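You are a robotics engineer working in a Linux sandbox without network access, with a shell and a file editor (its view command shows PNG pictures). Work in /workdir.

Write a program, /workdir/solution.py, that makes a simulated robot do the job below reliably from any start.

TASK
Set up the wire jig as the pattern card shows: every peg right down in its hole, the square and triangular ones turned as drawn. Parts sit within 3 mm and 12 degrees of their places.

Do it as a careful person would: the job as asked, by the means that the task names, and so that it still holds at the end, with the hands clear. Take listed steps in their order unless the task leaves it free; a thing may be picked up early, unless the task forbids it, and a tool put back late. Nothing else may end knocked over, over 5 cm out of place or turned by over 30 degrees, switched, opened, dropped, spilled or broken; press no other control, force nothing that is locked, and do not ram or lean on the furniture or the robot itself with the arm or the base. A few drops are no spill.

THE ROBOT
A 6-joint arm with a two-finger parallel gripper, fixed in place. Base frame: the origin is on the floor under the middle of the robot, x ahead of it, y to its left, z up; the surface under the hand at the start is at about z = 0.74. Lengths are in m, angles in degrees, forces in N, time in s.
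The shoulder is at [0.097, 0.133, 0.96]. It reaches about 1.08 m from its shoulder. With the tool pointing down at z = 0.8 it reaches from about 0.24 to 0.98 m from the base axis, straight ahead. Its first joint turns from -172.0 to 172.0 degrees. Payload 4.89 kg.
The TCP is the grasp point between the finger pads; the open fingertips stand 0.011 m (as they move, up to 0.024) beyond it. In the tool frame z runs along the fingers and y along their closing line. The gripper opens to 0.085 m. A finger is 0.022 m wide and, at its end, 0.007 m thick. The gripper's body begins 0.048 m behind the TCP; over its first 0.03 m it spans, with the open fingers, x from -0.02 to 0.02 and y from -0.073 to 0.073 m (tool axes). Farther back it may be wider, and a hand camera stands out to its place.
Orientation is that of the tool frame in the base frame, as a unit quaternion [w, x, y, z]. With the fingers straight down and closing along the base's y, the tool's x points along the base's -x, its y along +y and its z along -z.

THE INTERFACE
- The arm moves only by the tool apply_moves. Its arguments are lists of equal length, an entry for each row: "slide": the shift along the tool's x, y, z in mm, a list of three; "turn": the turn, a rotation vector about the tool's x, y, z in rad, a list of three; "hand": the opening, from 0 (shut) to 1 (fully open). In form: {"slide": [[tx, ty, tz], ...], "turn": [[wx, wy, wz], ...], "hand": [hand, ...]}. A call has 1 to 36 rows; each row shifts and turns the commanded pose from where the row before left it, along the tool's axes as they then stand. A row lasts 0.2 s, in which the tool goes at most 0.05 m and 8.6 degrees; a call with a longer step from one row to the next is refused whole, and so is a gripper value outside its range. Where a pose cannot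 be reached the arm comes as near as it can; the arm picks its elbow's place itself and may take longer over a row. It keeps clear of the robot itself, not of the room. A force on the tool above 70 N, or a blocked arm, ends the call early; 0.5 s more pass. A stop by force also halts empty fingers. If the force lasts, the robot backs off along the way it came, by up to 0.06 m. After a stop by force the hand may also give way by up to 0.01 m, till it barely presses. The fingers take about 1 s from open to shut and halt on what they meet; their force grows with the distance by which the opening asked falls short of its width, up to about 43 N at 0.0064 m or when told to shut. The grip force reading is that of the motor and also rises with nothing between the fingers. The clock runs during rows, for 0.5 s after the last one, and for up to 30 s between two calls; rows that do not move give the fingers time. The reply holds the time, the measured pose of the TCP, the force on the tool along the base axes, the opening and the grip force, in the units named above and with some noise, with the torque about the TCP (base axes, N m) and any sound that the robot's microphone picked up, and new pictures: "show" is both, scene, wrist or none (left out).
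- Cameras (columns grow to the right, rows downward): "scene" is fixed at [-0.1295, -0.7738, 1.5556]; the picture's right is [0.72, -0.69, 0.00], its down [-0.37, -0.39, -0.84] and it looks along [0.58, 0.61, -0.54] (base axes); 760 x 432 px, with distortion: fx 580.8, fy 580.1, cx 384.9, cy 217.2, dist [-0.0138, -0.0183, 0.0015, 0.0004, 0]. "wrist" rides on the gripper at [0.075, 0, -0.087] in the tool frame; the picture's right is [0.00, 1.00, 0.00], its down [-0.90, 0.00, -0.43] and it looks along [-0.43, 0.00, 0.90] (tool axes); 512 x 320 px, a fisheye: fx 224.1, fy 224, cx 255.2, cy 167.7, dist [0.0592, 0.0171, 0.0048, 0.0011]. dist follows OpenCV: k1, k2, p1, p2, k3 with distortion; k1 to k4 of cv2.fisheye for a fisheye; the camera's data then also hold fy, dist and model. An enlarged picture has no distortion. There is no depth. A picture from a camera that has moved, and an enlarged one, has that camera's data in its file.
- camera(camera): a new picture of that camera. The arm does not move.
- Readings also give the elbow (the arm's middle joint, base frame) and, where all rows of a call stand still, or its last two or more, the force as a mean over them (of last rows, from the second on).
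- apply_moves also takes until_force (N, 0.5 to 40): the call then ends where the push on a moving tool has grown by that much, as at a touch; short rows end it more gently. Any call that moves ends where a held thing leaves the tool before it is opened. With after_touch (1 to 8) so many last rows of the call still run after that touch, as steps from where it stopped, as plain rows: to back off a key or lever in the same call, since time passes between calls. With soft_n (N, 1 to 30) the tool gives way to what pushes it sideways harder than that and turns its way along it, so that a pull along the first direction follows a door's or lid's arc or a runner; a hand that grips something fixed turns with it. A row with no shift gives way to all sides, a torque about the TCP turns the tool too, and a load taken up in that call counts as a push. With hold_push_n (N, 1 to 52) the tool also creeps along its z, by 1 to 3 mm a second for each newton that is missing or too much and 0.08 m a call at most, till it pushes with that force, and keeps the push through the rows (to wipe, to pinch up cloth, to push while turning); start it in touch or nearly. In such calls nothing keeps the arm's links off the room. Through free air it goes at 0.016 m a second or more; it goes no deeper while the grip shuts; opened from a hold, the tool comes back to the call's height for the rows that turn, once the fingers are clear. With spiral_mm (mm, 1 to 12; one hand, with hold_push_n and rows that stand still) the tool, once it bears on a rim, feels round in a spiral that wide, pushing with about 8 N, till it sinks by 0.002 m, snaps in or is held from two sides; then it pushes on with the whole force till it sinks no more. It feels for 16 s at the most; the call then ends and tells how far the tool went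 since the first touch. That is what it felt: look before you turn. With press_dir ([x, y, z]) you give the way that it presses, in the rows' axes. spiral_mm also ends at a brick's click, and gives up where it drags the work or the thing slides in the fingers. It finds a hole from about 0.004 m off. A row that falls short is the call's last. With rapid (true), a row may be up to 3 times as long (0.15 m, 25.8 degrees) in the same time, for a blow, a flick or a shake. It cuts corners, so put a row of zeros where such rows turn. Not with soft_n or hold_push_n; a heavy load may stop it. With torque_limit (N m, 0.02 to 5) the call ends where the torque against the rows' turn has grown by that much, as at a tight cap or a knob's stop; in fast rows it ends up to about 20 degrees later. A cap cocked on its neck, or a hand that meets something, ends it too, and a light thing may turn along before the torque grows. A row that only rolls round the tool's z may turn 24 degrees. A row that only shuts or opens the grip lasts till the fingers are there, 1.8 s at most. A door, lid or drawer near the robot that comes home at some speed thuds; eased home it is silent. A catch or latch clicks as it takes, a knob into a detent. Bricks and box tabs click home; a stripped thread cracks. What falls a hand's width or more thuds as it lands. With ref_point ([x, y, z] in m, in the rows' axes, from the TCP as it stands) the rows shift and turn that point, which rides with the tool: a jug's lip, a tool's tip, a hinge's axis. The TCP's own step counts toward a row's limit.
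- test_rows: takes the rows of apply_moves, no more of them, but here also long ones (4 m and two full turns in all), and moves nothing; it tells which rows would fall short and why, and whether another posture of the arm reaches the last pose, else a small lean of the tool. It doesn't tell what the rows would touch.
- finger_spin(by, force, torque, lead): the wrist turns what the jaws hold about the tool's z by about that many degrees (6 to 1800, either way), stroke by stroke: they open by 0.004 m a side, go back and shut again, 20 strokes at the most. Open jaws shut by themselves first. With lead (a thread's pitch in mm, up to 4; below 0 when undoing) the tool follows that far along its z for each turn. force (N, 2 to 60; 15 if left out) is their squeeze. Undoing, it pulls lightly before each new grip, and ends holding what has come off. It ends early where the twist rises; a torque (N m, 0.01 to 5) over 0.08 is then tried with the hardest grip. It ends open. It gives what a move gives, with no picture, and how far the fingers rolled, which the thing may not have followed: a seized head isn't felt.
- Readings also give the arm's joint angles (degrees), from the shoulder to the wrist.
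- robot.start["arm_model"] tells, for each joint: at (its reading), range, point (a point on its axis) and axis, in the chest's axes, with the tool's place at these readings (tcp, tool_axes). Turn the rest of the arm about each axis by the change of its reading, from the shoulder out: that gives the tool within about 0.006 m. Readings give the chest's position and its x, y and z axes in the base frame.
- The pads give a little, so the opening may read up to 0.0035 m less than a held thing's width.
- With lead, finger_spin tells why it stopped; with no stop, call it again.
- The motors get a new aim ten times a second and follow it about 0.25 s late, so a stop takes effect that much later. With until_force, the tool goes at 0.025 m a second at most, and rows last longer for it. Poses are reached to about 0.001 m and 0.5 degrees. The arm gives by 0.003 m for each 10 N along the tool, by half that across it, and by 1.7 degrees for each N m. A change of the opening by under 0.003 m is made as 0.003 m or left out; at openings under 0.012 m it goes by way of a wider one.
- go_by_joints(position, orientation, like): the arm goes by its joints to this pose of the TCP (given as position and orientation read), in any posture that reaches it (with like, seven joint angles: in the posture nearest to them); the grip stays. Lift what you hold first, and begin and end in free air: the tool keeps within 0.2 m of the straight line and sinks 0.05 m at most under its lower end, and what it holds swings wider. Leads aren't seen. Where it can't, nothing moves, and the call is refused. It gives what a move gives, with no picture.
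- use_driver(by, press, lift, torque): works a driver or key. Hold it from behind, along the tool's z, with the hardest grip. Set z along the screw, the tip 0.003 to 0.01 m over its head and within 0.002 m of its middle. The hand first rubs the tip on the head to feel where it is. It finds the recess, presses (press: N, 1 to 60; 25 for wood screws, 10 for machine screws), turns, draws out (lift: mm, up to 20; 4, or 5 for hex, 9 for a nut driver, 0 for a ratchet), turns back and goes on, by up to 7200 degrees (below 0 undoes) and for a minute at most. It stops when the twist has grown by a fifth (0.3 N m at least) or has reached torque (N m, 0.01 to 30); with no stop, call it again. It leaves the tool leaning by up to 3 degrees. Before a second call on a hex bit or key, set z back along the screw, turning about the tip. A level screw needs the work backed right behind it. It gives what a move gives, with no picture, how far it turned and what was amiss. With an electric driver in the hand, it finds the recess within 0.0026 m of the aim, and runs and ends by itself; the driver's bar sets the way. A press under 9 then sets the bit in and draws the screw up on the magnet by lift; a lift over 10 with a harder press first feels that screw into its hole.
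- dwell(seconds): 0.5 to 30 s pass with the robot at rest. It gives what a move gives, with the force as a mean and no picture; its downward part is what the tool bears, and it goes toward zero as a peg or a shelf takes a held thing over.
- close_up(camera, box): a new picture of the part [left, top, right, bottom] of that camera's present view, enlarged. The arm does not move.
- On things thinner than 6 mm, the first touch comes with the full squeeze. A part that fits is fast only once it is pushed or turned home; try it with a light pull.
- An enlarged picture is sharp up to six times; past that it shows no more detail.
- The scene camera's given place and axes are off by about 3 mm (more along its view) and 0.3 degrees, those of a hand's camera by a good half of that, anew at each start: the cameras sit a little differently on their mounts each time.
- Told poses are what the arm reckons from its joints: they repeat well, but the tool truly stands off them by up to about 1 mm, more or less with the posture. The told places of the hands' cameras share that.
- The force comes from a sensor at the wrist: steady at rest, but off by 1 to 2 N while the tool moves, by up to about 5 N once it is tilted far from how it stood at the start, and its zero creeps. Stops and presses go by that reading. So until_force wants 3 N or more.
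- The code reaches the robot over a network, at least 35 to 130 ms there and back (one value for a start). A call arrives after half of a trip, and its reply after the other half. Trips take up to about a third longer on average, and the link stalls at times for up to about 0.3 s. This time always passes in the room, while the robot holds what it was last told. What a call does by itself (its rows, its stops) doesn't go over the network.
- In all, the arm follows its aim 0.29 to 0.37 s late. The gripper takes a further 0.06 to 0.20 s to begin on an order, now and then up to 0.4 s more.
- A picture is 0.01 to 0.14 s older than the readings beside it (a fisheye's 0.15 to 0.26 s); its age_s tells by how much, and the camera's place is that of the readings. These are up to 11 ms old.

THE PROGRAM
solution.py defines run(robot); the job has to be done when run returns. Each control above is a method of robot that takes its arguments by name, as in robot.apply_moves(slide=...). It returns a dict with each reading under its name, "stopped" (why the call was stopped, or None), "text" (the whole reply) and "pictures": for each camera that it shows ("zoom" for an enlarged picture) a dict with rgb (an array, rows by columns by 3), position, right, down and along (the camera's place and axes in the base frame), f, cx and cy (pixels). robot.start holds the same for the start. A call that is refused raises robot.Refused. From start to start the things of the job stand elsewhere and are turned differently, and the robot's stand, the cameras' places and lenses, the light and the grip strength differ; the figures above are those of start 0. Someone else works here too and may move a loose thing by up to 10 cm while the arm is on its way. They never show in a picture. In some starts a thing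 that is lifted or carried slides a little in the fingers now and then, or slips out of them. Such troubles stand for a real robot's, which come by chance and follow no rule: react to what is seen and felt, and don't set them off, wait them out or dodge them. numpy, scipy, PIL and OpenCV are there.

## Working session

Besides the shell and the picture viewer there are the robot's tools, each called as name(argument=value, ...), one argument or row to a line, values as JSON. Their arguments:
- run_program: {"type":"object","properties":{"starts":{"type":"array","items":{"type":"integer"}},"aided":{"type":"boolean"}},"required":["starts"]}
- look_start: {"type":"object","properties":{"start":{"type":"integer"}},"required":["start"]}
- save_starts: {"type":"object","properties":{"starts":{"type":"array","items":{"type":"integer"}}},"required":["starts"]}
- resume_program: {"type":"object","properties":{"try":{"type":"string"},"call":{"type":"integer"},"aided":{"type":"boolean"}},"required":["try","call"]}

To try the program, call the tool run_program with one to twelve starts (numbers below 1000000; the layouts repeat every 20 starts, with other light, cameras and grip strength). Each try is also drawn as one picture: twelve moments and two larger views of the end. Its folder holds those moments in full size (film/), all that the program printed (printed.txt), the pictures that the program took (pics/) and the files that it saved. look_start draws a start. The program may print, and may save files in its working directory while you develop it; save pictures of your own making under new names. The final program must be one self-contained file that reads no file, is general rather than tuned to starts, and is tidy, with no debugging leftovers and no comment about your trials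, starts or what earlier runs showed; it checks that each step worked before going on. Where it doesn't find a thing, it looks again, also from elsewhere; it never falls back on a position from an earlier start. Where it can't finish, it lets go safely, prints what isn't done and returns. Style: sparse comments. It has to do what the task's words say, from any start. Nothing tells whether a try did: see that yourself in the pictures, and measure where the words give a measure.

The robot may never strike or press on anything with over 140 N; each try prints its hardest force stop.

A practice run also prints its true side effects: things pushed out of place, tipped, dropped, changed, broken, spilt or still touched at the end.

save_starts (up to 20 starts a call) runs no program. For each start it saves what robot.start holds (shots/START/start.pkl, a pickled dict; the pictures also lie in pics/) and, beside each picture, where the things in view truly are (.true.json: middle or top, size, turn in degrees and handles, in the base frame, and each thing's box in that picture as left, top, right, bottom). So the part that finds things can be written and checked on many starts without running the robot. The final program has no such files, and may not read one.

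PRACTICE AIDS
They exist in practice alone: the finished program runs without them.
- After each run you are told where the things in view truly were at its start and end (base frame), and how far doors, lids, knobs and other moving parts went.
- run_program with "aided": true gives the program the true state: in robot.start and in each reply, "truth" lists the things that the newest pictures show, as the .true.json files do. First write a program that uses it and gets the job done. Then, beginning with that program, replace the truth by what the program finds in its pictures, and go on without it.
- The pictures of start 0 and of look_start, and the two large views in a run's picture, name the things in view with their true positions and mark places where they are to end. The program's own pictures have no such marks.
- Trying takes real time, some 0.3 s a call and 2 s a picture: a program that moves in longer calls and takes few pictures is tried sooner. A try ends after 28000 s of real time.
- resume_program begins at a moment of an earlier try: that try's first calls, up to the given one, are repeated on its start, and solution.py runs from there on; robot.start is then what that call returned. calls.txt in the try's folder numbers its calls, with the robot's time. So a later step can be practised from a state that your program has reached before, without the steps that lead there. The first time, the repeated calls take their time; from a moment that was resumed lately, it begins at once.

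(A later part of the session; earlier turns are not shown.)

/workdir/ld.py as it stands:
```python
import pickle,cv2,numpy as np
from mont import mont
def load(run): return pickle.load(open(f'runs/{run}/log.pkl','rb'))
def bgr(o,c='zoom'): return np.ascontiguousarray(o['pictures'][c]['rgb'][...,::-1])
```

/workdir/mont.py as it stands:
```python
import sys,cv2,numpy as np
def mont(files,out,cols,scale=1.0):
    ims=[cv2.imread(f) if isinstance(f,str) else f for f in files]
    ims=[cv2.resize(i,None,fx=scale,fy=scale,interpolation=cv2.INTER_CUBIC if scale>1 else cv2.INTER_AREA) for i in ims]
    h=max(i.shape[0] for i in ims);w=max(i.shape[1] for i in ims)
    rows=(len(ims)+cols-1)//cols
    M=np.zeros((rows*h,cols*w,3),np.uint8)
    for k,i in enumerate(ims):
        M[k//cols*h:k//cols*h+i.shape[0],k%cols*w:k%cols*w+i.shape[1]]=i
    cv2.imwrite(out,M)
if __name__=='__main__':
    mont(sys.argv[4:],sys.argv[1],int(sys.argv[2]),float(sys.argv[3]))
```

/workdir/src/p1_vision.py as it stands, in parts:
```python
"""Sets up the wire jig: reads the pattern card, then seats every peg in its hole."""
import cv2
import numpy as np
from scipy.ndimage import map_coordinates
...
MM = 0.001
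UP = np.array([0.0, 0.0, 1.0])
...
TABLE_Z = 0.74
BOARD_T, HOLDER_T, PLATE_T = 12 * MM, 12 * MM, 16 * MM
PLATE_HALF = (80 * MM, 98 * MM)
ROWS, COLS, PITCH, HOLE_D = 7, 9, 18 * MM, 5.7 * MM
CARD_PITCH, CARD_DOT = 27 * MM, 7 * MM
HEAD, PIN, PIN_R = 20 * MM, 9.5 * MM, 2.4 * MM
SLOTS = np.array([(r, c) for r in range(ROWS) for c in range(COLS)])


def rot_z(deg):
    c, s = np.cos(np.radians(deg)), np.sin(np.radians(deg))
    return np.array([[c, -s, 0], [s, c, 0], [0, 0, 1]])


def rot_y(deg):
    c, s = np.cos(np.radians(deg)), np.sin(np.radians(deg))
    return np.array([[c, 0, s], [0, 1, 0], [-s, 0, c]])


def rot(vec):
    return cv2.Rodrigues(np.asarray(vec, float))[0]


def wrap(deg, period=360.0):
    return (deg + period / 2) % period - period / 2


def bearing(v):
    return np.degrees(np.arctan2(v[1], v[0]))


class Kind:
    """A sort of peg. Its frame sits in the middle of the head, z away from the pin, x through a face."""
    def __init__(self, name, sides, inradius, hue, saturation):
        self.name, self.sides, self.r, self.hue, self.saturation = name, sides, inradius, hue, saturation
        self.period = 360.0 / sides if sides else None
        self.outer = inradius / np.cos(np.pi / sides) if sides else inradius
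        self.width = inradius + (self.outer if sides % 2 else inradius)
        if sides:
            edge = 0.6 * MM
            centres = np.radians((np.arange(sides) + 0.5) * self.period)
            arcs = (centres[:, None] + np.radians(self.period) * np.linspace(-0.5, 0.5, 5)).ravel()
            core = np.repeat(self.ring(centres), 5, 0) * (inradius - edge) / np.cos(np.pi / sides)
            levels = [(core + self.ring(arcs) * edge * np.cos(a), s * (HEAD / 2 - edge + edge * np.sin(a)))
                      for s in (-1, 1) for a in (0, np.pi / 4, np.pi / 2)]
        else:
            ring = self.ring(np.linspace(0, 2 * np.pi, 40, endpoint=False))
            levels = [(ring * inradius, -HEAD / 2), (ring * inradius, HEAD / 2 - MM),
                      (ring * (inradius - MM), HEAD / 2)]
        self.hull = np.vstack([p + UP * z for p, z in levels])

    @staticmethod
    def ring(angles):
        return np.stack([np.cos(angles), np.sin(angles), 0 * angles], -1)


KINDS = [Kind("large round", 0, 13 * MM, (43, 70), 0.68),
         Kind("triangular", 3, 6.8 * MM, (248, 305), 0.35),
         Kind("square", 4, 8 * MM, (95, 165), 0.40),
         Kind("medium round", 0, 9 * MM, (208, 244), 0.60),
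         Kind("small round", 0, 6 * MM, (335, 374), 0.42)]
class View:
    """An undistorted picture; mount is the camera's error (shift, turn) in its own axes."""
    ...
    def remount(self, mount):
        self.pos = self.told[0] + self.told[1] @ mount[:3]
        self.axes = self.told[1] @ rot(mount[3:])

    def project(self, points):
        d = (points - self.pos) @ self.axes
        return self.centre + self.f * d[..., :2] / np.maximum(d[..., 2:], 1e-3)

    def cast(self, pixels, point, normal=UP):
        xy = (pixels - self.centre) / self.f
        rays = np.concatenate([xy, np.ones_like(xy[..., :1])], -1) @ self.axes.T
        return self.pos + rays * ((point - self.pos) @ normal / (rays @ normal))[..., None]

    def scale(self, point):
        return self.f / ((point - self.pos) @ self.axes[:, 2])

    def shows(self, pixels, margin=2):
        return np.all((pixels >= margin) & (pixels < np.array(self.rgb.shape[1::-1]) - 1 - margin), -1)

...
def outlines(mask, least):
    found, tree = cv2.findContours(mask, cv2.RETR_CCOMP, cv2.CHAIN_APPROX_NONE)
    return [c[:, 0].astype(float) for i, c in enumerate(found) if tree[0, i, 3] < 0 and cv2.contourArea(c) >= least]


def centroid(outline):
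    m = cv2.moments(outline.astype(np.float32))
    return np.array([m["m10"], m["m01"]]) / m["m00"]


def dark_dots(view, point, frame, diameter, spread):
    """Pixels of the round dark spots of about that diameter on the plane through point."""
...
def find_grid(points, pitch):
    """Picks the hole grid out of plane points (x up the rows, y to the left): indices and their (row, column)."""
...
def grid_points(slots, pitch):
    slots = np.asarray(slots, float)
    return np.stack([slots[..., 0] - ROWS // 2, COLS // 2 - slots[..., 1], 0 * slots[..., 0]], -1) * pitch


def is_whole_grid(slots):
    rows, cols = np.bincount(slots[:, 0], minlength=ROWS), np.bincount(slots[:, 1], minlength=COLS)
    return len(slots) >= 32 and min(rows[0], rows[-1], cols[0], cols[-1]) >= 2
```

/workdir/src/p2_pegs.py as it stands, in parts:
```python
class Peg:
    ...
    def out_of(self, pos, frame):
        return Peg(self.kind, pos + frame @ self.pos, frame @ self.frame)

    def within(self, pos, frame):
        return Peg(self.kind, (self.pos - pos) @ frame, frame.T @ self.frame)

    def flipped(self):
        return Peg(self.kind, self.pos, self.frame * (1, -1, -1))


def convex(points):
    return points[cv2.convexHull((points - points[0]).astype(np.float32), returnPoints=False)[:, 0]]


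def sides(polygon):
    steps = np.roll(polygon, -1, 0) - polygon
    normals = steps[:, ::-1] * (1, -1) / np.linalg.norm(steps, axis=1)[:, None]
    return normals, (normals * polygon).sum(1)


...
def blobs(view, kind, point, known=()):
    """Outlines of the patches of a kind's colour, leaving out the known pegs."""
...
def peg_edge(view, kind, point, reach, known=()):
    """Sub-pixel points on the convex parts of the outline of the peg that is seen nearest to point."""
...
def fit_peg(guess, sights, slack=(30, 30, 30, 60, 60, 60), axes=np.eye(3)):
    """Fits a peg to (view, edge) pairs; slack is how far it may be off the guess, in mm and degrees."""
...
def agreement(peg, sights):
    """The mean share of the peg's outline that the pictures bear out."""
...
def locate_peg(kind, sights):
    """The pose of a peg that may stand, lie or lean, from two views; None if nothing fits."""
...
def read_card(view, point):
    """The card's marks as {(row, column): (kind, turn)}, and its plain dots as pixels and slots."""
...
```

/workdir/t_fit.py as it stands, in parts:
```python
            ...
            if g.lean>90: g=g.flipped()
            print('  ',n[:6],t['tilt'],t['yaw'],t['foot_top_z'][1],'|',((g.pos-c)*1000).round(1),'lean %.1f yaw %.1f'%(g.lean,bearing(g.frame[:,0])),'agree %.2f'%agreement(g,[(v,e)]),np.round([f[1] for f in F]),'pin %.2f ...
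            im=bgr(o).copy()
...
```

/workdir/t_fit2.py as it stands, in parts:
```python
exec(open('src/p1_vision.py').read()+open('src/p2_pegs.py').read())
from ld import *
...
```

```bash
cd /workdir && python3 - <<'EOF'
s=open('src/p1_vision.py').read()
s=s.replace("edge = 0.6 * MM","edge = 0.95 * MM").replace('3, 6.8 * MM','3, 6.6 * MM')
s=s.replace('''        self.outer = inradius / np.cos(np.pi / sides) if sides else inradius
        self.width = inradius + (self.outer if sides % 2 else inradius)
''','')
s=s.replace('''        self.hull = np.vstack([p + UP * z for p, z in levels])
''','''        self.hull = np.vstack([p + UP * z for p, z in levels])
        self.bound = np.linalg.norm(self.hull, axis=1).max()
''')
s=s.replace('self.name, self.sides, self.r, self.hue, self.saturation = name, sides, inradius, hue, saturation','self.name, self.sides, self.hue, self.saturation = name, sides, hue, saturation')
s=s.replace('import cv2\n','from collections import namedtuple\nfrom functools import lru_cache\nfrom itertools import islice, product\n\nimport cv2\n')
s=s.replace('''SLOTS = np''','''SLOTS = np''').replace('''for c in range(COLS)])
''','''for c in range(COLS)])

# The hand: pads in the tool frame, and the turns that keep camera and wrist clear of the table.
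DOWN = np.diag([-1.0, 1.0, -1.0])
FULL_GAP, FINGERTIP, PAD_HALF = 85 * MM, 24.8 * MM, 11 * MM
MAX_YAW, TILTS = 120, (-50, 40)
''')
open('src/p1_vision.py','w').write(s)
EOF
cat > src/p3_plan.py <<'EOF'


class Sighting:
    """A peg seen from one side only: it may stand or lie anywhere within its bound."""

    def __init__(self, kind, pos):
        self.kind, self.pos = kind, pos

    def points(self):
        return self.pos + Kind.ring(np.arange(12) * np.pi / 6) * (self.kind.bound + 2 * MM) + UP * 17 * MM


class Pose:
    """A tool pose; a positive tilt lowers the camera's side."""

    def __init__(self, pos, yaw=0.0, tilt=0.0):
        self.pos, self.yaw, self.tilt = np.asarray(pos, float), yaw, tilt
        self.frame = rot_z(yaw) @ rot_y(-tilt) @ DOWN

    def shifted(self, step):
        return Pose(self.pos + step, self.yaw, self.tilt)

    def at_height(self, z):
        return self.shifted(UP * (z - self.pos[2]))

    def upright(self):
        return Pose(self.pos, self.yaw)


class Block:
    """An obstacle: all that is under the plan outline of some points, up to the highest of them."""

    def __init__(self, points):
        self.outline, self.top = convex(points[:, :2]), points[:, 2].max()
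        self.normals, self.offsets = sides(self.outline)

    def plan_distance(self, points):
        return (points[..., :2] @ self.normals.T - self.offsets).max(-1)

    def distance(self, points):
        return np.maximum(self.plan_distance(points), points[..., 2] - self.top)


@lru_cache(None)
def hand_points(gap_mm):
    def box(x, y, z, step):
        axes = [np.linspace(low, high, int((high - low) / step) + 2) for low, high in (x, y, z)]
        return np.stack(np.meshgrid(*axes), -1).reshape(-1, 3)

    half = gap_mm / 2
    side = np.vstack([box((-11, 11), (half, half + 7.5), (-13, FINGERTIP / MM), 4),
                      box((-7, 7), (half, half + 14), (-15, 18), 5),
                      box((-14, 14), (half, half + 33), (-35, -15), 7),
                      box((-20, 20), (0, 70), (-80, -35), 9),
                      box((-38, 38), (0, 38), (-240, -85), 25),
                      box((68, 100), (0, 13), (-114, -84), 10),
                      box((-56, -30), (0, 15), (-122, -82), 10)])
    return np.vstack([side, side * (1, -1, 1)]) * MM


class Bench:
    """The plate, the board with its holders, and the card's plane."""

    def __init__(self, centre, yaw):
        self.centre, self.yaw, self.frame = centre, yaw, rot_z(yaw)
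        self.board_z = centre[2] - PLATE_T
        self.table_z = self.board_z - BOARD_T
        self.plate = self.slab(*[(-half, half) for half in PLATE_HALF], centre[2])
        self.board, self.blocks, self.card = None, [self.plate], None

    def point(self, x, y, z):
        return self.centre + self.frame @ (x, y, z - self.centre[2])

    def slab(self, xs, ys, top):
        return Block(np.array([self.point(x, y, top) for x in xs for y in ys]))

    def hole(self, slots):
        return self.centre + grid_points(slots, PITCH) @ self.frame.T

    def floor(self, point):
        return max([self.table_z] + [b.top for b in self.blocks if b.plan_distance(point) < 0])

    def card_distance(self, points):
        return (points - self.card[0]) @ self.card[1]

    def chart(self, views):
        """Finds the board's edges by its darkness and the holders by their wood."""
        xs, ys = np.arange(-240, 241) * MM, np.arange(-480, 481) * MM
        flat = np.stack(np.meshgrid(xs, ys, 0.0, indexing="ij"), -1)[:, :, 0] @ self.frame.T

        def from_above(view, image, z):
            pixels = view.project(flat + self.point(0, 0, z))
            values = cv2.remap(image.astype(np.float32), pixels.astype(np.float32), None, cv2.INTER_LINEAR)
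            return np.where(view.shows(pixels), values, np.nan)

        def edges(light, places):
            steps = (light[:, 6:] - light[:, :-6]) * np.sign(places[3:-3])[:, None]
            rise = np.array([np.percentile(s[s == s], 30) if (s == s).any() else 0 for s in np.moveaxis(steps, 1, 0)])
            return [places[3 + np.argmax(rise * (side * places[3:-3] > 0.11))] + side * 3 * MM for side in (-1, 1)]

        light = np.array([from_above(v, np.log(10 + v.hsv[..., 2]), self.board_z) for v in views])
        span_x = edges(light[:, :, np.abs(ys) < 0.3], xs)
        span_y = edges(light[:, (xs > span_x[0]) & (xs < span_x[1])].swapaxes(1, 2), ys)
        self.board = self.slab(span_x, span_y, self.board_z)
        self.blocks = [self.plate, self.board]
        top = self.board_z + HOLDER_T
        wood = np.fmin.reduce([from_above(v, (np.abs(v.hsv[..., 0] - 35) < 22) & (v.hsv[..., 1] > 0.22), top)
                               for v in views]) > 0.5
        wood &= self.board.plan_distance(flat + self.centre) < -12 * MM
        for outline in outlines(cv2.morphologyEx(wood.astype(np.uint8), cv2.MORPH_OPEN, np.ones((9, 9))), 3000):
            corners = cv2.boxPoints(cv2.minAreaRect(outline.astype(np.float32))) * MM + (ys[0], xs[0])
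            self.blocks.append(Block(np.array([self.point(x, y, top) for y, x in corners])))

    def resting_places(self, pegs):
        """Spots on the board, the roomiest first."""
        spots = np.array([self.point(x, y, self.board_z)
                          for x in np.arange(-0.2, 0.2, 0.01) for y in np.arange(-0.45, 0.45, 0.02)])
        others = [b for b in self.blocks if b is not self.board] + [Block(p.points()) for p in pegs]
        room = np.min([b.plan_distance(spots) for b in others]
                      + [-self.board.plan_distance(spots), self.card_distance(spots) - 0.1], 0)
        order = np.argsort(0.05 * np.linalg.norm(spots - self.centre, axis=1) - np.minimum(room, 0.038))
        return spots[order[room[order] > 0.025]]


Grip = namedtuple("Grip", "pose width held floor seatable merit")
Plan = namedtuple("Plan", "grip place slot turn gap")


def closing_lines(peg):
    """Bearings along which level jaws can take a peg."""
    if peg.lean > 10:
        across = bearing(peg.axis) + 90
        return [across, across + 180] + [across + 90, across + 270] * int(peg.lean > 80)
    if peg.kind.sides:
        return bearing(peg.frame[:, 0]) + np.arange(0, 360, 180 / peg.kind.sides * (2 - peg.kind.sides % 2))
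    return np.arange(0, 360, 15)


def squeezed(peg):
    """A peg, given in the tool frame, as the closing pads leave it; and its width between them."""
    along = np.array([0.0, 1.0, 0.0])
    if abs(peg.axis[1]) < 0.5:
        axis = peg.axis * (1, 0, 1) / np.linalg.norm(peg.axis[::2])
        frame = rot(np.cross(peg.axis, axis)) @ peg.frame
        if peg.kind.sides:
            off = wrap(bearing(along @ frame), 180 if peg.kind.sides == 2 else 180 / peg.kind.sides * (2 - peg.kind.sides % 2))
            frame = frame @ rot_z(off if abs(off) < 20 else 0)
        peg = Peg(peg.kind, peg.pos, frame)
    extent = peg.points() @ along
    return Peg(peg.kind, peg.pos - along * (extent.max() + extent.min()) / 2, peg.frame), np.ptp(extent)


def grips(peg, floor):
    """Ways to hold a peg, the best first. A peg that is not upright is best taken half way to its axis."""
    found = []
    offsets = np.stack(np.meshgrid(np.arange(-15, 15.1, 1.0), 0.0, np.arange(12, 32, 0.5)), -1).reshape(-1, 3) * MM
    corners = np.array([(side * PAD_HALF, 0, FINGERTIP) for side in (-1, 1)])
    for yaw in wrap(np.array(closing_lines(peg)) - 90):
        pin = -peg.axis @ rot_z(yaw)
        lean = np.degrees(np.arctan2(pin[0], -pin[2]))
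        tilts = [0.0]
        if peg.lean > 10 and abs(pin[1]) < 0.5:
            tilts += [t * min(1, abs(lean) / 90) for t in TILTS if t * lean > 0 or abs(lean) > 170]
        for tilt in tilts if abs(yaw) <= MAX_YAW else []:
            frame = Pose(peg.pos, yaw, tilt).frame
            centred, width = squeezed(peg.within(peg.pos, frame))
            line = offsets[:, None] + np.linspace(-9, 9, 19)[:, None] * MM * centred.axis
            inside = np.minimum(PAD_HALF - np.abs(line[..., 0]), FINGERTIP - line[..., 2]) / MM
            cover = np.clip((inside - 1) / 3, 0, 1).sum(1)
            tips = corners - offsets[:, None]
            height = peg.pos[2] + (tips @ frame[2]).min(1) - floor
            seatable = (tips @ -centred.axis).max(1) < HEAD / 2 - 3 * MM
            merit = (np.minimum(cover, 13) - 0.1 * np.abs(line[:, 9, 0]) / MM - 0.02 * np.abs(inside[:, 9] - 5)
                     - 0.004 * abs(yaw) + 3 * seatable)
            cells = {}
            for i in np.argsort(-merit):
                if cover[i] > 4 and height[i] > MM:
                    cells.setdefault((round(offsets[i, 0] / 0.004), round(offsets[i, 2] / 0.003), seatable[i]), i)
            for i in list(cells.values())[:24]:
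                held = centred.out_of(offsets[i], np.eye(3))
                pose = Pose(peg.pos - frame @ held.pos, yaw, tilt)
                found.append(Grip(pose, width, held, floor, seatable[i], merit[i]))
    return sorted(found, key=lambda grip: -grip.merit)


def pin_angle(held):
    return np.degrees(np.arctan2(held.axis[0], -held.axis[2]))


def can_tilt(tilt):
    return TILTS[0] - 5 < tilt < TILTS[1] + 5


def seat_pose(held, hole, turn, yaw):
    """The tool pose nearest to that yaw that has the held peg right down in the hole."""
    tilt = -pin_angle(held)
    tilt = tilt if abs(tilt) > 2.5 else 0.0
    if held.kind.sides and turn is not None:
        yaw += wrap(turn - bearing(Pose(hole, yaw, tilt).frame @ held.frame[:, 0]), held.kind.period)
    return Pose(hole - UP * PIN - Pose(hole, yaw, tilt).frame @ held.tip, yaw, tilt)


class Planner:
    """Chooses how to take a peg and where to put it, with room for the hand at both ends."""

    def __init__(self, bench, others, reaches):
        self.bench, self.others, self.reaches = bench, others, reaches
        self.blocks = bench.blocks + [Block(peg.points()) for peg in others]

    def room(self, pose, gap, floor, held=None):
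        points = hand_points(round(gap / MM))
        points = pose.pos + (points if held is None else np.vstack([points, held.head])) @ pose.frame.T
        room = min(self.bench.card_distance(points).min() - 4 * MM,
                   self.bench.card_distance(pose.pos - 0.242 * pose.frame[:, 2]) - 0.13)
        points = points[points[:, 2] < max(b.top for b in self.blocks) + 6 * MM]
        for block in self.blocks:
            if len(points) and block.top > floor + 2 * MM and block.plan_distance(pose.pos) < 0.13:
                room = min(room, block.distance(points).min())
        return room

    def free_grips(self, candidates, need):
        return (g for g in candidates if self.room(g.pose, g.width + 3 * need, g.floor) > need)

    @staticmethod
    def seats(grip):
        return grip.seatable and abs(grip.held.axis[1]) < 0.3 and can_tilt(-pin_angle(grip.held))

    def seatings(self, grip, goals, need):
        for slot, turn in goals:
            poses = {}
            for yaw in np.arange(-MAX_YAW, MAX_YAW + 1, 15.0):
                pose = seat_pose(grip.held, self.bench.hole(slot), turn, yaw)
                if abs(pose.yaw) <= MAX_YAW:
                    poses[round(pose.yaw)] = pose
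            best_yaw = 0 if abs(pose.tilt) < 15 else 90
            for pose in sorted(poses.values(), key=lambda p: abs(abs(p.yaw) - best_yaw) + 0.1 * abs(p.yaw - grip.pose.yaw)):
                if self.room(pose, grip.width + 3 * need, self.bench.centre[2], grip.held) > need:
                    yield Plan(grip, pose, slot, turn, grip.width + 3 * need)

    def layings(self, grip, need):
        """Ways to lay the held peg where the hand can take it aslant."""
        end_on = abs(grip.held.axis[1]) > 0.5
        tilts = [0.0] if end_on else [wrap(lean - pin_angle(grip.held)) for lean in (90, -90)]
        yaws = [0] if end_on else sorted((90, -90), key=lambda yaw: abs(yaw - grip.pose.yaw))
        for spot, yaw, tilt in product(self.bench.resting_places(self.others)[:60:4], yaws, filter(can_tilt, tilts)):
            frame = Pose(spot, yaw, tilt).frame
            lowest = (np.vstack([grip.held.points(), hand_points(round(grip.width / MM))]) @ frame[2]).min()
            pose = Pose(spot - frame @ grip.held.pos * (1, 1, 0) - UP * lowest, yaw, tilt)
            laid = grip.held.out_of(pose.pos, pose.frame)
            laid = laid.out_of(UP * (spot[2] - laid.head[:, 2].min()), np.eye(3))
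            if (self.room(pose, grip.width + 3 * need, spot[2], grip.held) > need
                    and any(self.free_grips(filter(self.seats, grips(laid, spot[2])), 4 * MM))):
                yield Plan(grip, pose, None, None, grip.width + 3 * need)

    def plan(self, peg, goals):
        candidates = grips(peg, self.bench.floor(peg.pos))
        spares = [(tuple(slot), None) for slot in SLOTS.tolist()] * int(peg.lean > 10)
        for need in (4 * MM, 2.5 * MM, 1.3 * MM):
            seatable = list(islice(self.free_grips(filter(self.seats, candidates), need), 10))
            options = [self.seatings(grip, slots, need) for slots in (goals, spares) for grip in seatable]
            if peg.lean > 10:
                options += [self.layings(grip, need) for grip in islice(self.free_grips(candidates, need), 10)]
            for option in options:
                for plan in islice(option, 3):
                    if self.reaches(plan.grip.pose) and self.reaches(plan.place):
                        return plan
        return None
EOF
python3 - <<'EOF'
s=open('/workdir/src/p3_plan.py').read()
s=s.replace("np.arange(0, 360, 180 / peg.kind.sides * (2 - peg.kind.sides % 2))","np.arange(0, 360, peg.kind.grip_period)")
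s=s.replace("180 if peg.kind.sides == 2 else 180 / peg.kind.sides * (2 - peg.kind.sides % 2))","peg.kind.grip_period)")
open('/workdir/src/p3_plan.py','w').write(s)
s=open('/workdir/src/p1_vision.py').read()
s=s.replace("        self.period = 360.0 / sides if sides else None\n        if sides:\n","        if sides:\n            self.period, self.grip_period = 360 / sides, 360 / np.lcm(sides, 2)\n")
open('/workdir/src/p1_vision.py','w').write(s)
EOF
cat > src/p4_arm.py <<'EOF'


class Setback(Exception):
    """A step did not go as planned."""


class Arm:
    """Moves the tool to poses in the base frame, and aims the wrist camera."""

    def __init__(self, robot):
        self.robot, self.mount, self.holding = robot, np.zeros(6), None
        self.read(robot.start)
        self.adopt()
        self.opening = min(self.gap, FULL_GAP)
        self.lens = {key: value for key, value in robot.start["pictures"]["wrist"].items() if key != "rgb"}
        self.picture_size = np.array(robot.start["pictures"]["wrist"]["rgb"].shape[1::-1])
        self.eye = (np.array(self.lens["position"]) - self.pos) @ self.frame
        self.eye_axes = self.frame.T @ np.array([self.lens[key] for key in ("right", "down", "along")]).T

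    def read(self, reply):
        self.pos, self.gap = np.array(reply["position"]), reply["finger_gap"]
        self.frame = Rotation.from_quat(np.roll(reply["orientation"], -1)).as_matrix()
        return reply.get("stopped")

    def adopt(self):
        """Takes the measured pose as the commanded one."""
        heading = self.frame[:, 1] @ rot_z(90)
        tilt = np.degrees(np.arctan2(self.frame[:, 2] @ heading, -self.frame[2, 2]))
        self.aim, self.aim_frame = Pose(self.pos, bearing(heading), tilt), self.frame

    def rows(self, poses, step, degrees):
        slides, turns = [], []
        start, pos, frame = self.aim, self.aim.pos, self.aim_frame
        for goal in poses:
            shift, yaw, tilt = goal.pos - start.pos, goal.yaw - start.yaw, goal.tilt - start.tilt
            count = int(max(np.linalg.norm(shift) / step, np.hypot(yaw, tilt) / degrees)) + 1
            for share in np.arange(1, count + 1) / count:
                pose = Pose(start.pos + shift * share, start.yaw + yaw * share, start.tilt + tilt * share)
                turn = Rotation.from_matrix(frame.T @ pose.frame).as_rotvec()
                turn *= min(1, np.radians(degrees + 1) / (np.linalg.norm(turn) + 1e-12))
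                slides.append(((pose.pos - pos) @ frame / MM).tolist())
                turns.append(turn.tolist())
                pos, frame = pose.pos, frame @ rot(turn)
            start = goal
        return slides, turns, frame

    def reaches(self, pose):
        slides, turns, _ = self.rows([pose.upright(), pose], 0.2, 20)
        reply = self.robot.test_rows(slide=slides, turn=turns, hand=[self.opening / FULL_GAP] * len(slides))
        return "fall short" not in reply["text"]

    def apply(self, slides, turns, **options):
        hand = [float(self.opening / FULL_GAP)] * len(slides)
        stopped = self.read(self.robot.apply_moves(slide=slides, turn=turns, hand=hand, **options))
        log("   apply", len(slides), options, (self.pos * 1000).round(1), self.gap, stopped)  # dbg
        if self.holding and self.gap < self.holding - 5 * MM:
            self.holding = None
            self.adopt()
            raise Setback("the peg has left the fingers")
        return stopped

    def move(self, *poses, step=0.04, rest=0, **options):
        """Goes through the poses; tells whether the arm was stopped on the way."""
        slides, turns, frame = self.rows(poses, step, 7.5)
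        slides, turns = slides + [STILL] * rest, turns + [STILL] * rest
        for first in range(0, len(slides), 36):
            if self.apply(slides[first:first + 36], turns[first:first + 36], **options):
                self.adopt()
                return True
        self.aim, self.aim_frame = poses[-1], frame
        off = np.linalg.norm(self.pos - self.aim.pos)
        if off > 2.5 * MM or Rotation.from_matrix(self.frame.T @ frame).magnitude() > np.radians(1.5):
            self.adopt()
        return off > 6 * MM

    def go(self, *poses, **options):
        if self.move(*poses, **options):
            raise Setback("the arm did not get where it was sent")

    def centre_over(self, point):
        for _ in range(3):
            error = (point - self.pos) * (1, 1, 0)
            if np.linalg.norm(error) < 0.3 * MM:
                break
            self.go(self.aim.shifted(error))

    def lower(self, z, step=5 * MM):
        """Goes straight down to that height or to a touch; returns how far above it the tool is."""
        self.move(self.aim.at_height(z), step=step, until_force=5)
        return self.pos[2] - z

    def feel_for_hole(self):
        self.apply([STILL] * 2, [STILL] * 2, hold_push_n=10, spiral_mm=4, press_dir=(-self.frame[2]).tolist())
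        self.adopt()

    def set_fingers(self, opening):
        self.opening, self.holding = min(opening, FULL_GAP), None
        self.apply([STILL], [STILL])

    def zoom(self, point, radius):
        """An enlarged picture of what lies within radius of point."""
        sight = ((point - self.pos) @ self.frame - self.eye) @ self.eye_axes
        angle = np.arctan2(np.hypot(*sight[:2]), sight[2])
        bent = angle * np.polyval(list(self.lens["dist"][::-1]) + [1], angle ** 2)
        middle = (self.lens["cx"], self.lens["cy"]) + self.lens["f"] * bent * sight[:2] / (np.hypot(*sight[:2]) + 1e-9)
        half = np.clip(self.lens["f"] * np.arctan(radius / np.linalg.norm(sight)), 44, self.picture_size.min() / 2)
        middle = np.clip(middle, half, self.picture_size - half)
        reply = self.robot.close_up(camera="wrist", box=[int(v) for v in np.r_[middle - half, middle + half]])
        return View(reply["pictures"]["zoom"], self.mount)
EOF
sed -i 's/^MAX_YAW, TILTS = 120, (-50, 40)/MAX_YAW, TILTS = 120, (-50, 40)\nSTILL = [0.0, 0.0, 0.0]/' src/p1_vision.py
cat > src/p5_job.py <<'EOF'


def slot_name(slot):
    return f"{chr(ord('A') + slot[1])}{slot[0] + 1}"


class Job:
    def __init__(self, robot):
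        self.arm, self.refused = Arm(robot), robot.Refused
        self.bench = None
        self.pattern, self.seated, self.loose = {}, {}, []

    @property
    def cruise(self):
        """A height of the tool at which the fingers and a held peg pass over all pegs."""
        return self.bench.centre[2] + 0.08

    def rise(self):
        if self.arm.pos[2] < self.cruise - 3 * MM:
            self.arm.go(self.arm.aim.at_height(self.cruise), step=0.015)

    def travel(self, pose, rest=0):
        self.rise()
        goal = pose.at_height(max(pose.pos[2], self.cruise))
        path = [self.arm.aim.upright()] * int(abs(self.arm.aim.tilt) > 25) + [goal.upright()] * int(abs(goal.tilt) > 25)
        self.arm.go(*path, goal, step=0.03 if self.arm.holding else 0.045, rest=rest)

    def look(self, point, radius, yaw=0.0, side=0.0, height=0.07, ahead=0.018):
        self.travel(Pose(point + rot_z(yaw) @ (ahead, side, height), yaw), rest=2)
        return self.arm.zoom(point, radius)

    @staticmethod
    def plate_holes(view, point):
        dots = dark_dots(view, point, np.eye(3), HOLE_D, 0.3)
        found, slots = find_grid(view.cast(dots, point)[:, :2], PITCH)
        return dots[found], slots

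    def find_plate(self):
        z = TABLE_Z + BOARD_T + PLATE_T
        for x, y in product((0.65, 0.5, 0.8), (0.0, -0.2, 0.2)):
            point = np.array([x, y, z])
            for _ in range(3):
                self.arm.go(Pose(point + (0.04, 0, 0.27)), rest=2)
                view = self.arm.zoom(point, 0.18)
                dots, slots = self.plate_holes(view, point)
                if len(slots) < 12:
                    break
                holes, grid = view.cast(dots, point), grid_points(slots, PITCH)
                ratio = np.polyfit(grid[:, 0] + 1j * grid[:, 1], holes[:, 0] + 1j * holes[:, 1], 1)
                if abs(abs(ratio[0]) - 1) > 0.1:
                    break
                if is_whole_grid(slots):
                    self.bench = Bench(np.array([ratio[1].real, ratio[1].imag, z]), np.angle(ratio[0], deg=True))
                    return view, dots, slots
                point = holes.mean(0)
        raise Setback("the plate was not found")

    def calibrate(self):
        """Measures the plate's place and the camera's true mount together, from views of the holes."""
        sights = [self.find_plate()]
        centre, yaw = self.bench.centre, self.bench.yaw
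        for turn, tilt in ((-80, -20), (-80, 20), (0, 0), (80, 20), (80, -20)):
            frame = Pose(centre, turn, tilt).frame
            line = frame @ self.arm.eye_axes @ rot((np.radians(14), 0, 0))[:, 2]
            self.travel(Pose(centre - 0.225 * line - frame @ self.arm.eye, turn, tilt), rest=2)
            view = self.arm.zoom(centre, 0.1)
            dots = dark_dots(view, centre, np.eye(3), HOLE_D, 0.3)
            gaps, nearest = cKDTree(self.bench.hole(SLOTS)).query(view.cast(dots, centre))
            found, slots = find_grid((view.cast(dots, centre) @ self.bench.frame)[:, :2], PITCH)
            log("cal", len(dots), len(found), self.arm.pos)  # dbg
            if is_whole_grid(slots):
                sights.append((view, dots[found], slots))
        if len(sights) < 4:
            raise Setback("the plate's holes could not be measured")

        def misfit(x):
            errors = [x[:3] / 4, x[3:6] / 6]
            for view, dots, slots in sights:
                view.remount(x[:6] * MM)
                holes = centre + x[6:9] * MM + grid_points(slots, PITCH) @ rot_z(yaw + x[9]).T
                errors.append(((view.project(holes) - dots) / view.scale(holes)[:, None]).ravel() / MM)
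            return np.concatenate(errors)

        result = least_squares(misfit, np.zeros(10), loss="soft_l1", f_scale=0.5)
        log("mount", result.x.round(2), "rms", np.std(result.fun).round(3), (centre + result.x[6:9] * MM).round(4))  # dbg
        if np.median(np.abs(result.fun)) > 0.6:
            raise Setback("the views of the plate do not agree")
        self.arm.mount = result.x[:6] * MM
        self.bench = Bench(centre + result.x[6:9] * MM, yaw + result.x[9])

    def read_pattern(self):
        """Reads the card till two views agree, and measures its plane from them."""
        bench, readings = self.bench, []
        z = bench.centre[2]
        for side, aim in ((0.12, 0.06), (0, 0.06), (-0.1, -0.05), (0.05, 0), (0.2, 0.15), (-0.2, -0.15)):
            self.travel(Pose(bench.point(0.05, side, z + 0.38), bench.yaw, 24), rest=2)
            point = bench.point(0.27, aim, z + 0.1)
            view = self.arm.zoom(point, 0.19)
            reading = read_card(view, point)
            if reading is None:
                continue
            marks, dots, slots = reading
            for other, sight in readings:
                if marks.keys() == other.keys() and all(
                        kind is other[slot][0] and (not kind.sides or abs(wrap(turn - other[slot][1], kind.period)) < 5)
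                        for slot, (kind, turn) in marks.items()):
                    self.pattern = {slot: (kind, turn + bench.yaw) for slot, (kind, turn) in marks.items()}
                    bench.card = card_plane([sight, (view, dots, slots)], point)
                    log("card", bench.card[0] - bench.centre, bench.card[1], len(marks))  # dbg
                    return
            readings.append((marks, (view, dots, slots)))
        raise Setback("the card could not be read")

    def sightings(self, view, point, known):
        found = []
        for kind in KINDS:
            for outline in blobs(view, kind, point, known):
                pos = view.cast(centroid(outline), self.bench.centre)
                pos = view.cast(centroid(outline), UP * (self.bench.floor(pos) + 12 * MM))
                size = np.ptp(outline, axis=0).max() / view.scale(pos)
                if size < 5 * kind.bound and self.bench.card_distance(pos) > 0:
                    found.append((Sighting(kind, pos), view.shows(outline, 1).all()))
        return found

    def survey(self, wide):
        """Lists the pegs that are not in their holes; a wide survey also covers the table round the board."""
        bench, views, found = self.bench, [], []
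        for x, y in product((0, -0.2) if wide else (0,), (0.27, 0, -0.27)):
            point = bench.point(x, y, bench.board_z)
            views.append((self.look(point, 0.4 if wide else 0.195, bench.yaw, height=0.28, ahead=0.04), point))
        if bench.board is None:
            bench.chart([view for view, _ in views])
            log("chart", [((b.outline - bench.centre[:2]) * 1000).round(0)[::2].tolist() for b in bench.blocks[1:]])  # dbg
        for view, point in views:
            found += [(np.linalg.norm(s.pos - view.pos), s) for s, whole in self.sightings(view, point, self.seated.values())
                      if whole and bench.board.plan_distance(s.pos) < 0.2]
        self.loose = []
        for _, sighting in sorted(found, key=lambda item: item[0]):
            if not self.is_listed(sighting, self.loose):
                self.loose.append(sighting)
        self.loose.sort(key=lambda s: (bench.floor(s.pos) != bench.centre[2], bench.floor(s.pos), KINDS.index(s.kind)))
        log("survey", len(self.loose), [(s.kind.name[:2], *(s.pos[:2] * 1000).round().astype(int).tolist()) for s in self.loose])  # dbg

    @staticmethod
    def is_listed(sighting, pegs):
        return any(p.kind is sighting.kind and np.linalg.norm((p.pos - sighting.pos)[:2]) < p.kind.bound for p in pegs)

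    def examine(self, kind, point):
        """A peg's pose from two close views; unlisted pegs round it are added to the list."""
        known = list(self.seated.values())
        for yaw in (0, 70, -70):
            inward = np.copysign(0.08, (self.bench.centre - point) @ rot_z(yaw)[:, 1])
            views = [self.look(point, 0.05, yaw, inward), self.look(point, 0.042, yaw)]
            sights = [(view, peg_edge(view, kind, point, 0.02, known)) for view in views]
            if all(edge is None for _, edge in sights):
                break
            peg = None if any(edge is None for _, edge in sights) else locate_peg(kind, sights)
            if peg is not None and np.linalg.norm(peg.pos - point) < 0.04:
                log("peg", kind.name, (peg.pos * 1000).round(1), "lean %.1f" % peg.lean, "pin %.0f" % bearing(-peg.axis), "face %.1f" % bearing(peg.frame[:, 0]), "agree %.2f" % agreement(peg, sights))  # dbg
                for sighting, whole in self.sightings(views[1], point, known + [peg]):
                    if whole and not self.is_listed(sighting, self.loose + [peg]):
                        self.loose.append(sighting)
                return peg
        raise Setback(f"the {kind.name} peg is not where it was seen")

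    def goal(self, slot):
        kind, turn = self.pattern[slot]
        return Peg(kind, self.bench.hole(slot) + UP * HEAD / 2, rot_z(turn))

    def is_seated(self, peg, slot):
        goal = self.goal(slot)
        error = peg.pos - goal.pos
        turn = wrap(bearing(peg.frame[:, 0]) - bearing(goal.frame[:, 0]), goal.kind.period) if goal.kind.sides else 0
        if peg.kind is goal.kind and np.linalg.norm(error) < 0.012: log("  seated?", slot_name(slot), (error * 1000).round(1), "lean %.1f turn %.1f" % (peg.lean, turn))  # dbg
        return (peg.kind is goal.kind and np.linalg.norm(error[:2]) < 2 * MM and abs(error[2]) < 1.3 * MM
                and peg.lean < 6 and abs(turn) < 6)

    def confirm(self, slot, views):
        """Checks in the views that a slot has its peg, and books the result."""
        goal = self.goal(slot)
        self.seated.pop(slot, None)
        sights = [(view, peg_edge(view, goal.kind, goal.pos, 4 * MM, self.seated.values())) for view in views]
        if all(edge is not None for _, edge in sights):
            peg = fit_peg(goal, sights, (0.4, 0.4, 2, 1.5, 1.5, 15))[0]
            if agreement(peg, sights) > 0.55 and self.is_seated(peg, slot):
                self.seated[slot] = peg
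        return slot in self.seated

    def check_plate(self):
        if self.seated:
            views = [self.look(self.bench.centre, 0.1, self.bench.yaw, side, 0.135, 0.055) for side in (0.05, -0.05)]
            for slot in list(self.seated):
                self.confirm(slot, views)

    def open_goals(self, peg):
        goals = [(slot, turn) for slot, (kind, turn) in self.pattern.items()
                 if kind is peg.kind and slot not in self.seated]
        return sorted(goals, key=lambda goal: np.linalg.norm(self.bench.hole(goal[0]) - peg.pos))

    def pick(self, plan):
        arm, grip = self.arm, plan.grip
        arm.opening = plan.gap
        self.travel(grip.pose)
        if abs(arm.gap - plan.gap) > 1.5 * MM:
            arm.set_fingers(plan.gap)
        arm.centre_over(grip.pose.pos)
        short = arm.lower(grip.pose.pos[2])
        if short > 3 * MM:
            raise Setback("the fingers met something on the way down")
        if arm.aim_frame is arm.frame:
            arm.go(arm.aim.shifted(UP * 0.8 * MM))
        held = squeezed(grip.held.out_of(grip.pose.pos, grip.pose.frame).within(arm.pos, arm.frame))[0]
        arm.set_fingers(0)
        log("  grip", "gap %.1f of %.1f" % (arm.gap * 1000, grip.width * 1000), (held.pos * 1000).round(1))  # dbg
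        if abs(arm.gap - grip.width) > 4.5 * MM:
            arm.set_fingers(plan.gap)
            raise Setback("the fingers did not close on the peg")
        arm.holding = arm.gap
        self.rise()
        return held

    def look_in_hand(self, held):
        """The held peg's pose in the tool frame, and the picture it was measured in."""
        arm = self.arm
        guess = held.out_of(arm.pos, arm.frame)
        view = arm.zoom(guess.pos, 0.032)
        edge = peg_edge(view, held.kind, guess.pos, 6 * MM, self.seated.values())
        if edge is None:
            raise Setback("the peg is not seen in the fingers")
        peg = fit_peg(guess, [(view, edge)], (0.7, 0.3, 0.5, 0.5, 2, 0.5), arm.frame)[0]
        new = peg.within(arm.pos, arm.frame)
        log("  in hand", ((new.pos - held.pos) * 1000).round(2), "pin %.1f" % pin_angle(new), "agree %.2f" % agreement(peg, [(view, edge)]))  # dbg
        return new, view

    def hole_shift(self, view):
        """How far the holes in a close view lie from where they are expected."""
        dots = view.cast(dark_dots(view, self.bench.centre, np.eye(3), HOLE_D, 0.3), self.bench.centre)
        holes = self.bench.hole(SLOTS)
        gaps, nearest = cKDTree(holes).query(dots)
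        shifts = (dots - holes[nearest])[gaps < 4 * MM]
        log("  holes", len(dots), len(shifts), (np.median(shifts, 0) * 1000).round(2) if len(shifts) else None)  # dbg
        return np.median(shifts, 0) if len(shifts) > 1 else np.zeros(3)

    def insert(self, plan, gripped):
        arm, pose, hole = self.arm, plan.place, self.bench.hole(plan.slot)
        self.travel(pose, rest=2)
        held, _ = self.look_in_hand(gripped)
        for _ in range(4):
            pose = seat_pose(held, hole, plan.turn, pose.yaw)
            if not can_tilt(pose.tilt):
                break
            hover = pose.shifted(UP * (PIN + 6 * MM))
            if abs(pose.tilt - arm.aim.tilt) > 5:
                self.travel(hover)
            arm.go(hover, step=0.012, rest=2)
            held, view = self.look_in_hand(gripped)
            if abs(pin_angle(held) + pose.tilt) > 4:
                continue
            seat = hole + self.hole_shift(view) - UP * PIN - arm.frame @ held.tip
            arm.centre_over(seat)
            short = arm.lower(seat[2] - 2 * MM, 3 * MM) - 2 * MM
            log("  down short %.1f" % (short * 1000), ((arm.pos - seat) * 1000).round(2))  # dbg
            if short > 2.5 * MM:
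                arm.feel_for_hole()
                log("  spiral", ((arm.pos - seat) * 1000).round(2))  # dbg
            if arm.pos[2] - seat[2] < 3.5 * MM:
                arm.set_fingers(plan.gap)
                return
            arm.go(arm.aim.at_height(hover.pos[2]), step=0.012)
        raise Setback(f"the peg did not go into {slot_name(plan.slot)}")

    def set_down(self, pose, gap):
        self.travel(pose)
        self.arm.move(pose.shifted(UP * 0.02), step=5 * MM, until_force=5)
        self.arm.lower(pose.pos[2] - 3 * MM, 2 * MM)
        self.arm.set_fingers(gap)

    def fetch(self, sighting):
        """Brings one peg to its hole, by way of a resting place or a spare hole if it has to be turned up."""
        kind, point = sighting.kind, sighting.pos
        self.loose.remove(sighting)
        for _ in range(5):
            peg = self.examine(kind, point)
            goals = self.open_goals(peg)
            if goals and self.is_seated(peg, goals[0][0]):
                self.seated[goals[0][0]] = peg
                return
            planner = Planner(self.bench, self.loose + list(self.seated.values()), self.arm.reaches)
            plan = planner.plan(peg, goals) if goals else None
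            if plan is None:
                log("  no plan")  # dbg
                self.loose.append(peg)
                return
            log("  plan", "grip yaw %.0f tilt %.0f" % (plan.grip.pose.yaw, plan.grip.pose.tilt), "place yaw %.0f tilt %.0f" % (plan.place.yaw, plan.place.tilt), plan.slot and slot_name(plan.slot), "gap %.1f" % (plan.gap * 1000))  # dbg
            held = self.pick(plan)
            point = held.out_of(plan.place.pos, plan.place.frame).pos
            if plan.slot is None:
                self.set_down(plan.place, plan.gap)
                continue
            self.insert(plan, held)
            if plan.turn is not None and self.confirm(plan.slot, [self.look(point, 0.03, plan.place.yaw)]):
                return
        raise Setback(f"the {kind.name} peg could not be seated")

    def let_go(self):
        """Puts down what the hand still holds, and lifts it clear."""
        if self.arm.holding:
            spot = self.bench.resting_places(self.loose + list(self.seated.values()))[0]
            self.set_down(Pose(spot + UP * FINGERTIP), self.arm.holding + 0.012)
        self.rise()

    def missing(self):
        return [slot for slot in self.pattern if slot not in self.seated]

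    def work(self):
        self.calibrate()
        self.read_pattern()
        idle = 0
        for _ in range(20):
            count = len(self.seated)
            try:
                self.survey(wide=idle > 0 and not self.loose)
                for _ in range(2):
                    for sighting in list(self.loose):
                        if self.open_goals(sighting):
                            self.fetch(sighting)
            except (Setback, self.refused) as setback:
                print("Looking again:", setback)
                self.let_go()
            self.check_plate()
            idle = idle + 1 if len(self.seated) <= count else 0
            if not self.missing() or idle > 3:
                return


def run(robot):
    job = Job(robot)
    try:
        job.work()
    except (Setback, robot.Refused) as setback:
        print("Stopped:", setback)
    try:
        if job.bench is not None:
            job.let_go()
            job.travel(Pose(job.bench.point(-0.1, 0, job.cruise + 0.15)))
    except (Setback, robot.Refused) as setback:
        print("The hand may not be clear:", setback)
    if not job.pattern:
        print("Not done: no peg is set.")
    elif job.missing():
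        print("Not done: no peg in", ", ".join(slot_name(slot) for slot in job.missing()))
    else:
        print(f"Done: all {len(job.pattern)} pegs are in their holes.")
EOF
cat >> src/p2_pegs.py <<'EOF'


def card_plane(sights, guess):
    """A point of the card and its normal, from two views of its dots."""
    def misfit(x):
        frame = rot(x[3:6]) @ rot_y(-55)
        return np.concatenate([(view.project(x[:3] + grid_points(slots, x[6]) @ frame.T) - dots).ravel()
                               for view, dots, slots in sights])

    x = least_squares(misfit, np.r_[guess, 0, 0, 0, CARD_PITCH], x_scale="jac").x
    log("card pitch", x[6])  # dbg
    return x[:3], rot(x[3:6]) @ rot_y(-55)[:, 2]
EOF
cat > src/dev.py <<'EOF'


VERBOSE = []


def log(*a):
    line = " ".join(str(x) for x in a)
    VERBOSE.append(line)
    with open("log.txt", "a") as f:
        f.write(line + "\n")
EOF
cat > build.py <<'EOF'
import sys
parts=[open(f'src/{n}.py').read() for n in ('p1_vision','p2_pegs','p3_plan','p4_arm','p5_job')]
s=''.join(parts)
if len(sys.argv)>1 and sys.argv[1]=='final':
    s=''.join(l for l in s.splitlines(True) if '# dbg' not in l)
else:
    s+=open('src/dev.py').read()
    for extra in sys.argv[1:]: s+=open(extra).read()
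open('solution.py','w').write(s)
print(len(s.splitlines()),'lines')
EOF
python3 build.py && cat > t_plan.py <<'EOF'
from solution import *
import solution, time
solution.log=print
from ld import *
b=Bench(np.array([0.675,-0.04,0.768]),0)
b.board=b.slab((-0.16,0.16),(-0.4,0.4),0.752)
b.blocks=[b.plate,b.board,b.slab((-0.075,0.075),(0.15,0.29),0.764),b.slab((-0.075,0.075),(-0.29,-0.15),0.764)]
b.card=(b.point(0.18,0,0.74),np.array([-0.866,0,0.5]))
K={k.name[:2]:k for k in KINDS}
def show(name,peg,goals,others=[]):
    t=time.time(); p=Planner(b,others,lambda p:True).plan(peg,goals)
    if p is None: print(name,None,round(time.time()-t,2)); return
    g=p.grip
    print(name,'grip',(g.pose.pos*1000).round(1),round(g.pose.yaw),round(g.pose.tilt),'held',(g.held.pos*1000).round(1),'w %.1f merit %.1f'%(g.width*1000,g.merit),'| place',(p.place.pos*1000).round(1),round(p.place.yaw),round(p.place.tilt),p.slot,p.turn,'gap %.1f'%(p.gap*1000),'%.2fs'%(time.time()-t))
    return p
show('large',Peg(K['la'],b.point(0,-0.22,0.774)),[((3,4),0)])
show('tri',Peg(K['tr'],b.point(0,0.22,0.774),rot_z(30)),[((0,4),0)])
show('sq',Peg(K['sq'],b.point(0,0.22,0.774),rot_z(0)),[((5,2),45)])
show('small st',Peg(K['sm'],b.point(0,-0.139,0.7715)),[((0,2),0)])
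show('small st card',Peg(K['sm'],b.point(0.15,-0.139,0.7715)),[((0,2),0)])
for k,r in (('sm',6),('me',9),('sq',8),('la',13),('tr',6.6)):
    for nm,x,y,pin in (('gap',0,0.098+0.016,90),('free',-0.12,0,90),('freex',-0.12,0,0),('free-x',0.12,0,180),('along',0,0.098+r/1000+0.001,0)):
        show(k+' lying '+nm,Peg(K[k],b.point(x,y,0.752+r/1000),rot_z(pin+180)@rot_y(90)),[((5,2),45)])
show('inverted',Peg(K['me'],b.point(-0.12,0,0.762)).flipped(),[((5,2),45)])
show('inclined',Peg(K['la'],b.point(-0.12,0,0.752+0.016),rot_z(90)@rot_y(41)),[((3,4),45)])
EOF
python3 t_plan.py
```

```text
1107 lines
large grip [ 675.  -260.   792.5] 0 0 held [ 0.   0.  18.5] w 26.0 merit 16.0 | place [675.  -40.  796.5] 0 0 (3, 4) 0 gap 38.0 0.04s
tri grip [675.  182.8 792.5] 0 0 held [ 0.  -2.8 18.5] w 18.8 merit 16.0 | place [622.4 -37.6 796.5] -30 0 (0, 4) 0 gap 30.8 0.02s
sq grip [675.  180.  792.5] 0 0 held [ 0.   0.  18.5] w 16.0 merit 16.0 | place [711.   -4.  796.5] -45 0 (5, 2) 45 gap 28.0 0.01s
small st grip [ 675.  -173.   789.5] -90 0 held [-6.  0. 18.] w 12.0 merit 15.0 | place [615.  -4. 796.] 0 0 (0, 2) 0 gap 24.0 0.06s
small st card grip [ 825. -179.  790.] 0 0 held [ 0.   0.  18.5] w 12.0 merit 16.0 | place [621.   -4.  796.5] 0 0 (0, 2) 0 gap 24.0 0.05s
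sm lying gap None 6.47
sm lying free None 4.96
sm lying freex None 4.46
sm lying free-x None 4.48
sm lying along None 0.49
me lying gap grip [675.  74. 781.] -90 0 held [ 0.  0. 20.] w 18.0 merit 12.6 | place [555. -50. 781.] -90 0 None None gap 30.0 0.03s
me lying free grip [555.  -59.5 777.4] -90 -50 held [ 0.   0.  25.5] w 18.0 merit 7.9 | place [711.   12.4 797.5] -90 40 (5, 2) 45 gap 30.0 0.01s
me lying freex grip [537.1 -40.  779.2] 0 40 held [-2.   0.  25.5] w 18.0 merit 7.2 | place [711.  -22.2 795.9] -90 -50 (5, 2) 45 gap 30.0 0.01s
me lying free-x grip [799. -40. 781.] 0 0 held [ 4.  0. 20.] w 18.0 merit 15.6 | place [555. -46. 781.] 90 0 None None gap 30.0 0.02s
me lying along grip [679.8  74.  778.5] -90 0 held [-6.  -4.7 17.5] w 29.5 merit 15.0 | place [549.  -45.2 778.5] 0 0 None None gap 41.5 0.03s
sq lying gap grip [675.  74. 780.] -90 0 held [ 0.  0. 20.] w 16.0 merit 12.6 | place [555. -50. 780.] -90 0 None None gap 28.0 0.03s
sq lying free grip [555.  -59.3 777.5] -90 -50 held [-1.  0. 26.] w 16.0 merit 7.1 | place [698.6   8.4 797.3] -45 40 (5, 2) 45 gap 28.0 0.01s
sq lying freex grip [551. -40. 780.] 0 0 held [-4. -0. 20.] w 16.0 merit 15.6 | place [555. -54. 780.] 90 0 None None gap 28.0 0.02s
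sq lying free-x grip [799. -40. 780.] 0 0 held [ 4.  0. 20.] w 16.0 merit 15.6 | place [555. -46. 780.] 90 0 None None gap 28.0 0.02s
sq lying along grip [679.8  73.  779. ] -90 0 held [-6.  -4.7 19. ] w 29.5 merit 15.0 | place [549.  -45.2 779. ] 0 0 None None gap 41.5 0.03s
la lying gap grip [675.  74. 785.] -90 0 held [ 0.  0. 20.] w 26.0 merit 12.6 | place [555. -50. 785.] -90 0 None None gap 38.0 0.03s
la lying free grip [555.  -57.5 779.7] 90 40 held [-4.   0.  22.5] w 26.0 merit 11.4 | place [711.   10.7 795.5] 90 -50 (5, 2) 45 gap 38.0 0.01s
la lying freex grip [537.5 -40.  779.7] 0 40 held [-4.   0.  22.5] w 26.0 merit 11.7 | place [711.  -18.7 795.5] -90 -50 (5, 2) 45 gap 38.0 0.01s
la lying free-x grip [799. -40. 785.] 0 0 held [ 4.  0. 20.] w 26.0 merit 15.6 | place [555. -46. 785.] 90 0 None None gap 38.0 0.03s
la lying along grip [679.8  75.  785. ] -90 0 held [-3.  -4.7 20. ] w 29.5 merit 15.3 | place [552.  -45.2 785. ] 0 0 None None gap 41.5 0.03s
tr lying gap None 6.78
tr lying free None 4.02
tr lying freex None 5.67
tr lying free-x None 5.33
tr lying along None 1.65
inverted grip [545.5 -40.  779.5] 0 40 held [ 4.   0.  19.5] w 18.0 merit 15.6 | place [555.  -32.5 776.4] 90 -50 None None gap 30.0 0.07s
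inclined grip [555.  -26.2 782.8] 90 -23 held [ 7.  0. 19.] w 26.0 merit 14.6 | place [675.  -39.3 798.2] 90 18 (3, 4) 45 gap 38.0 0.01s
```

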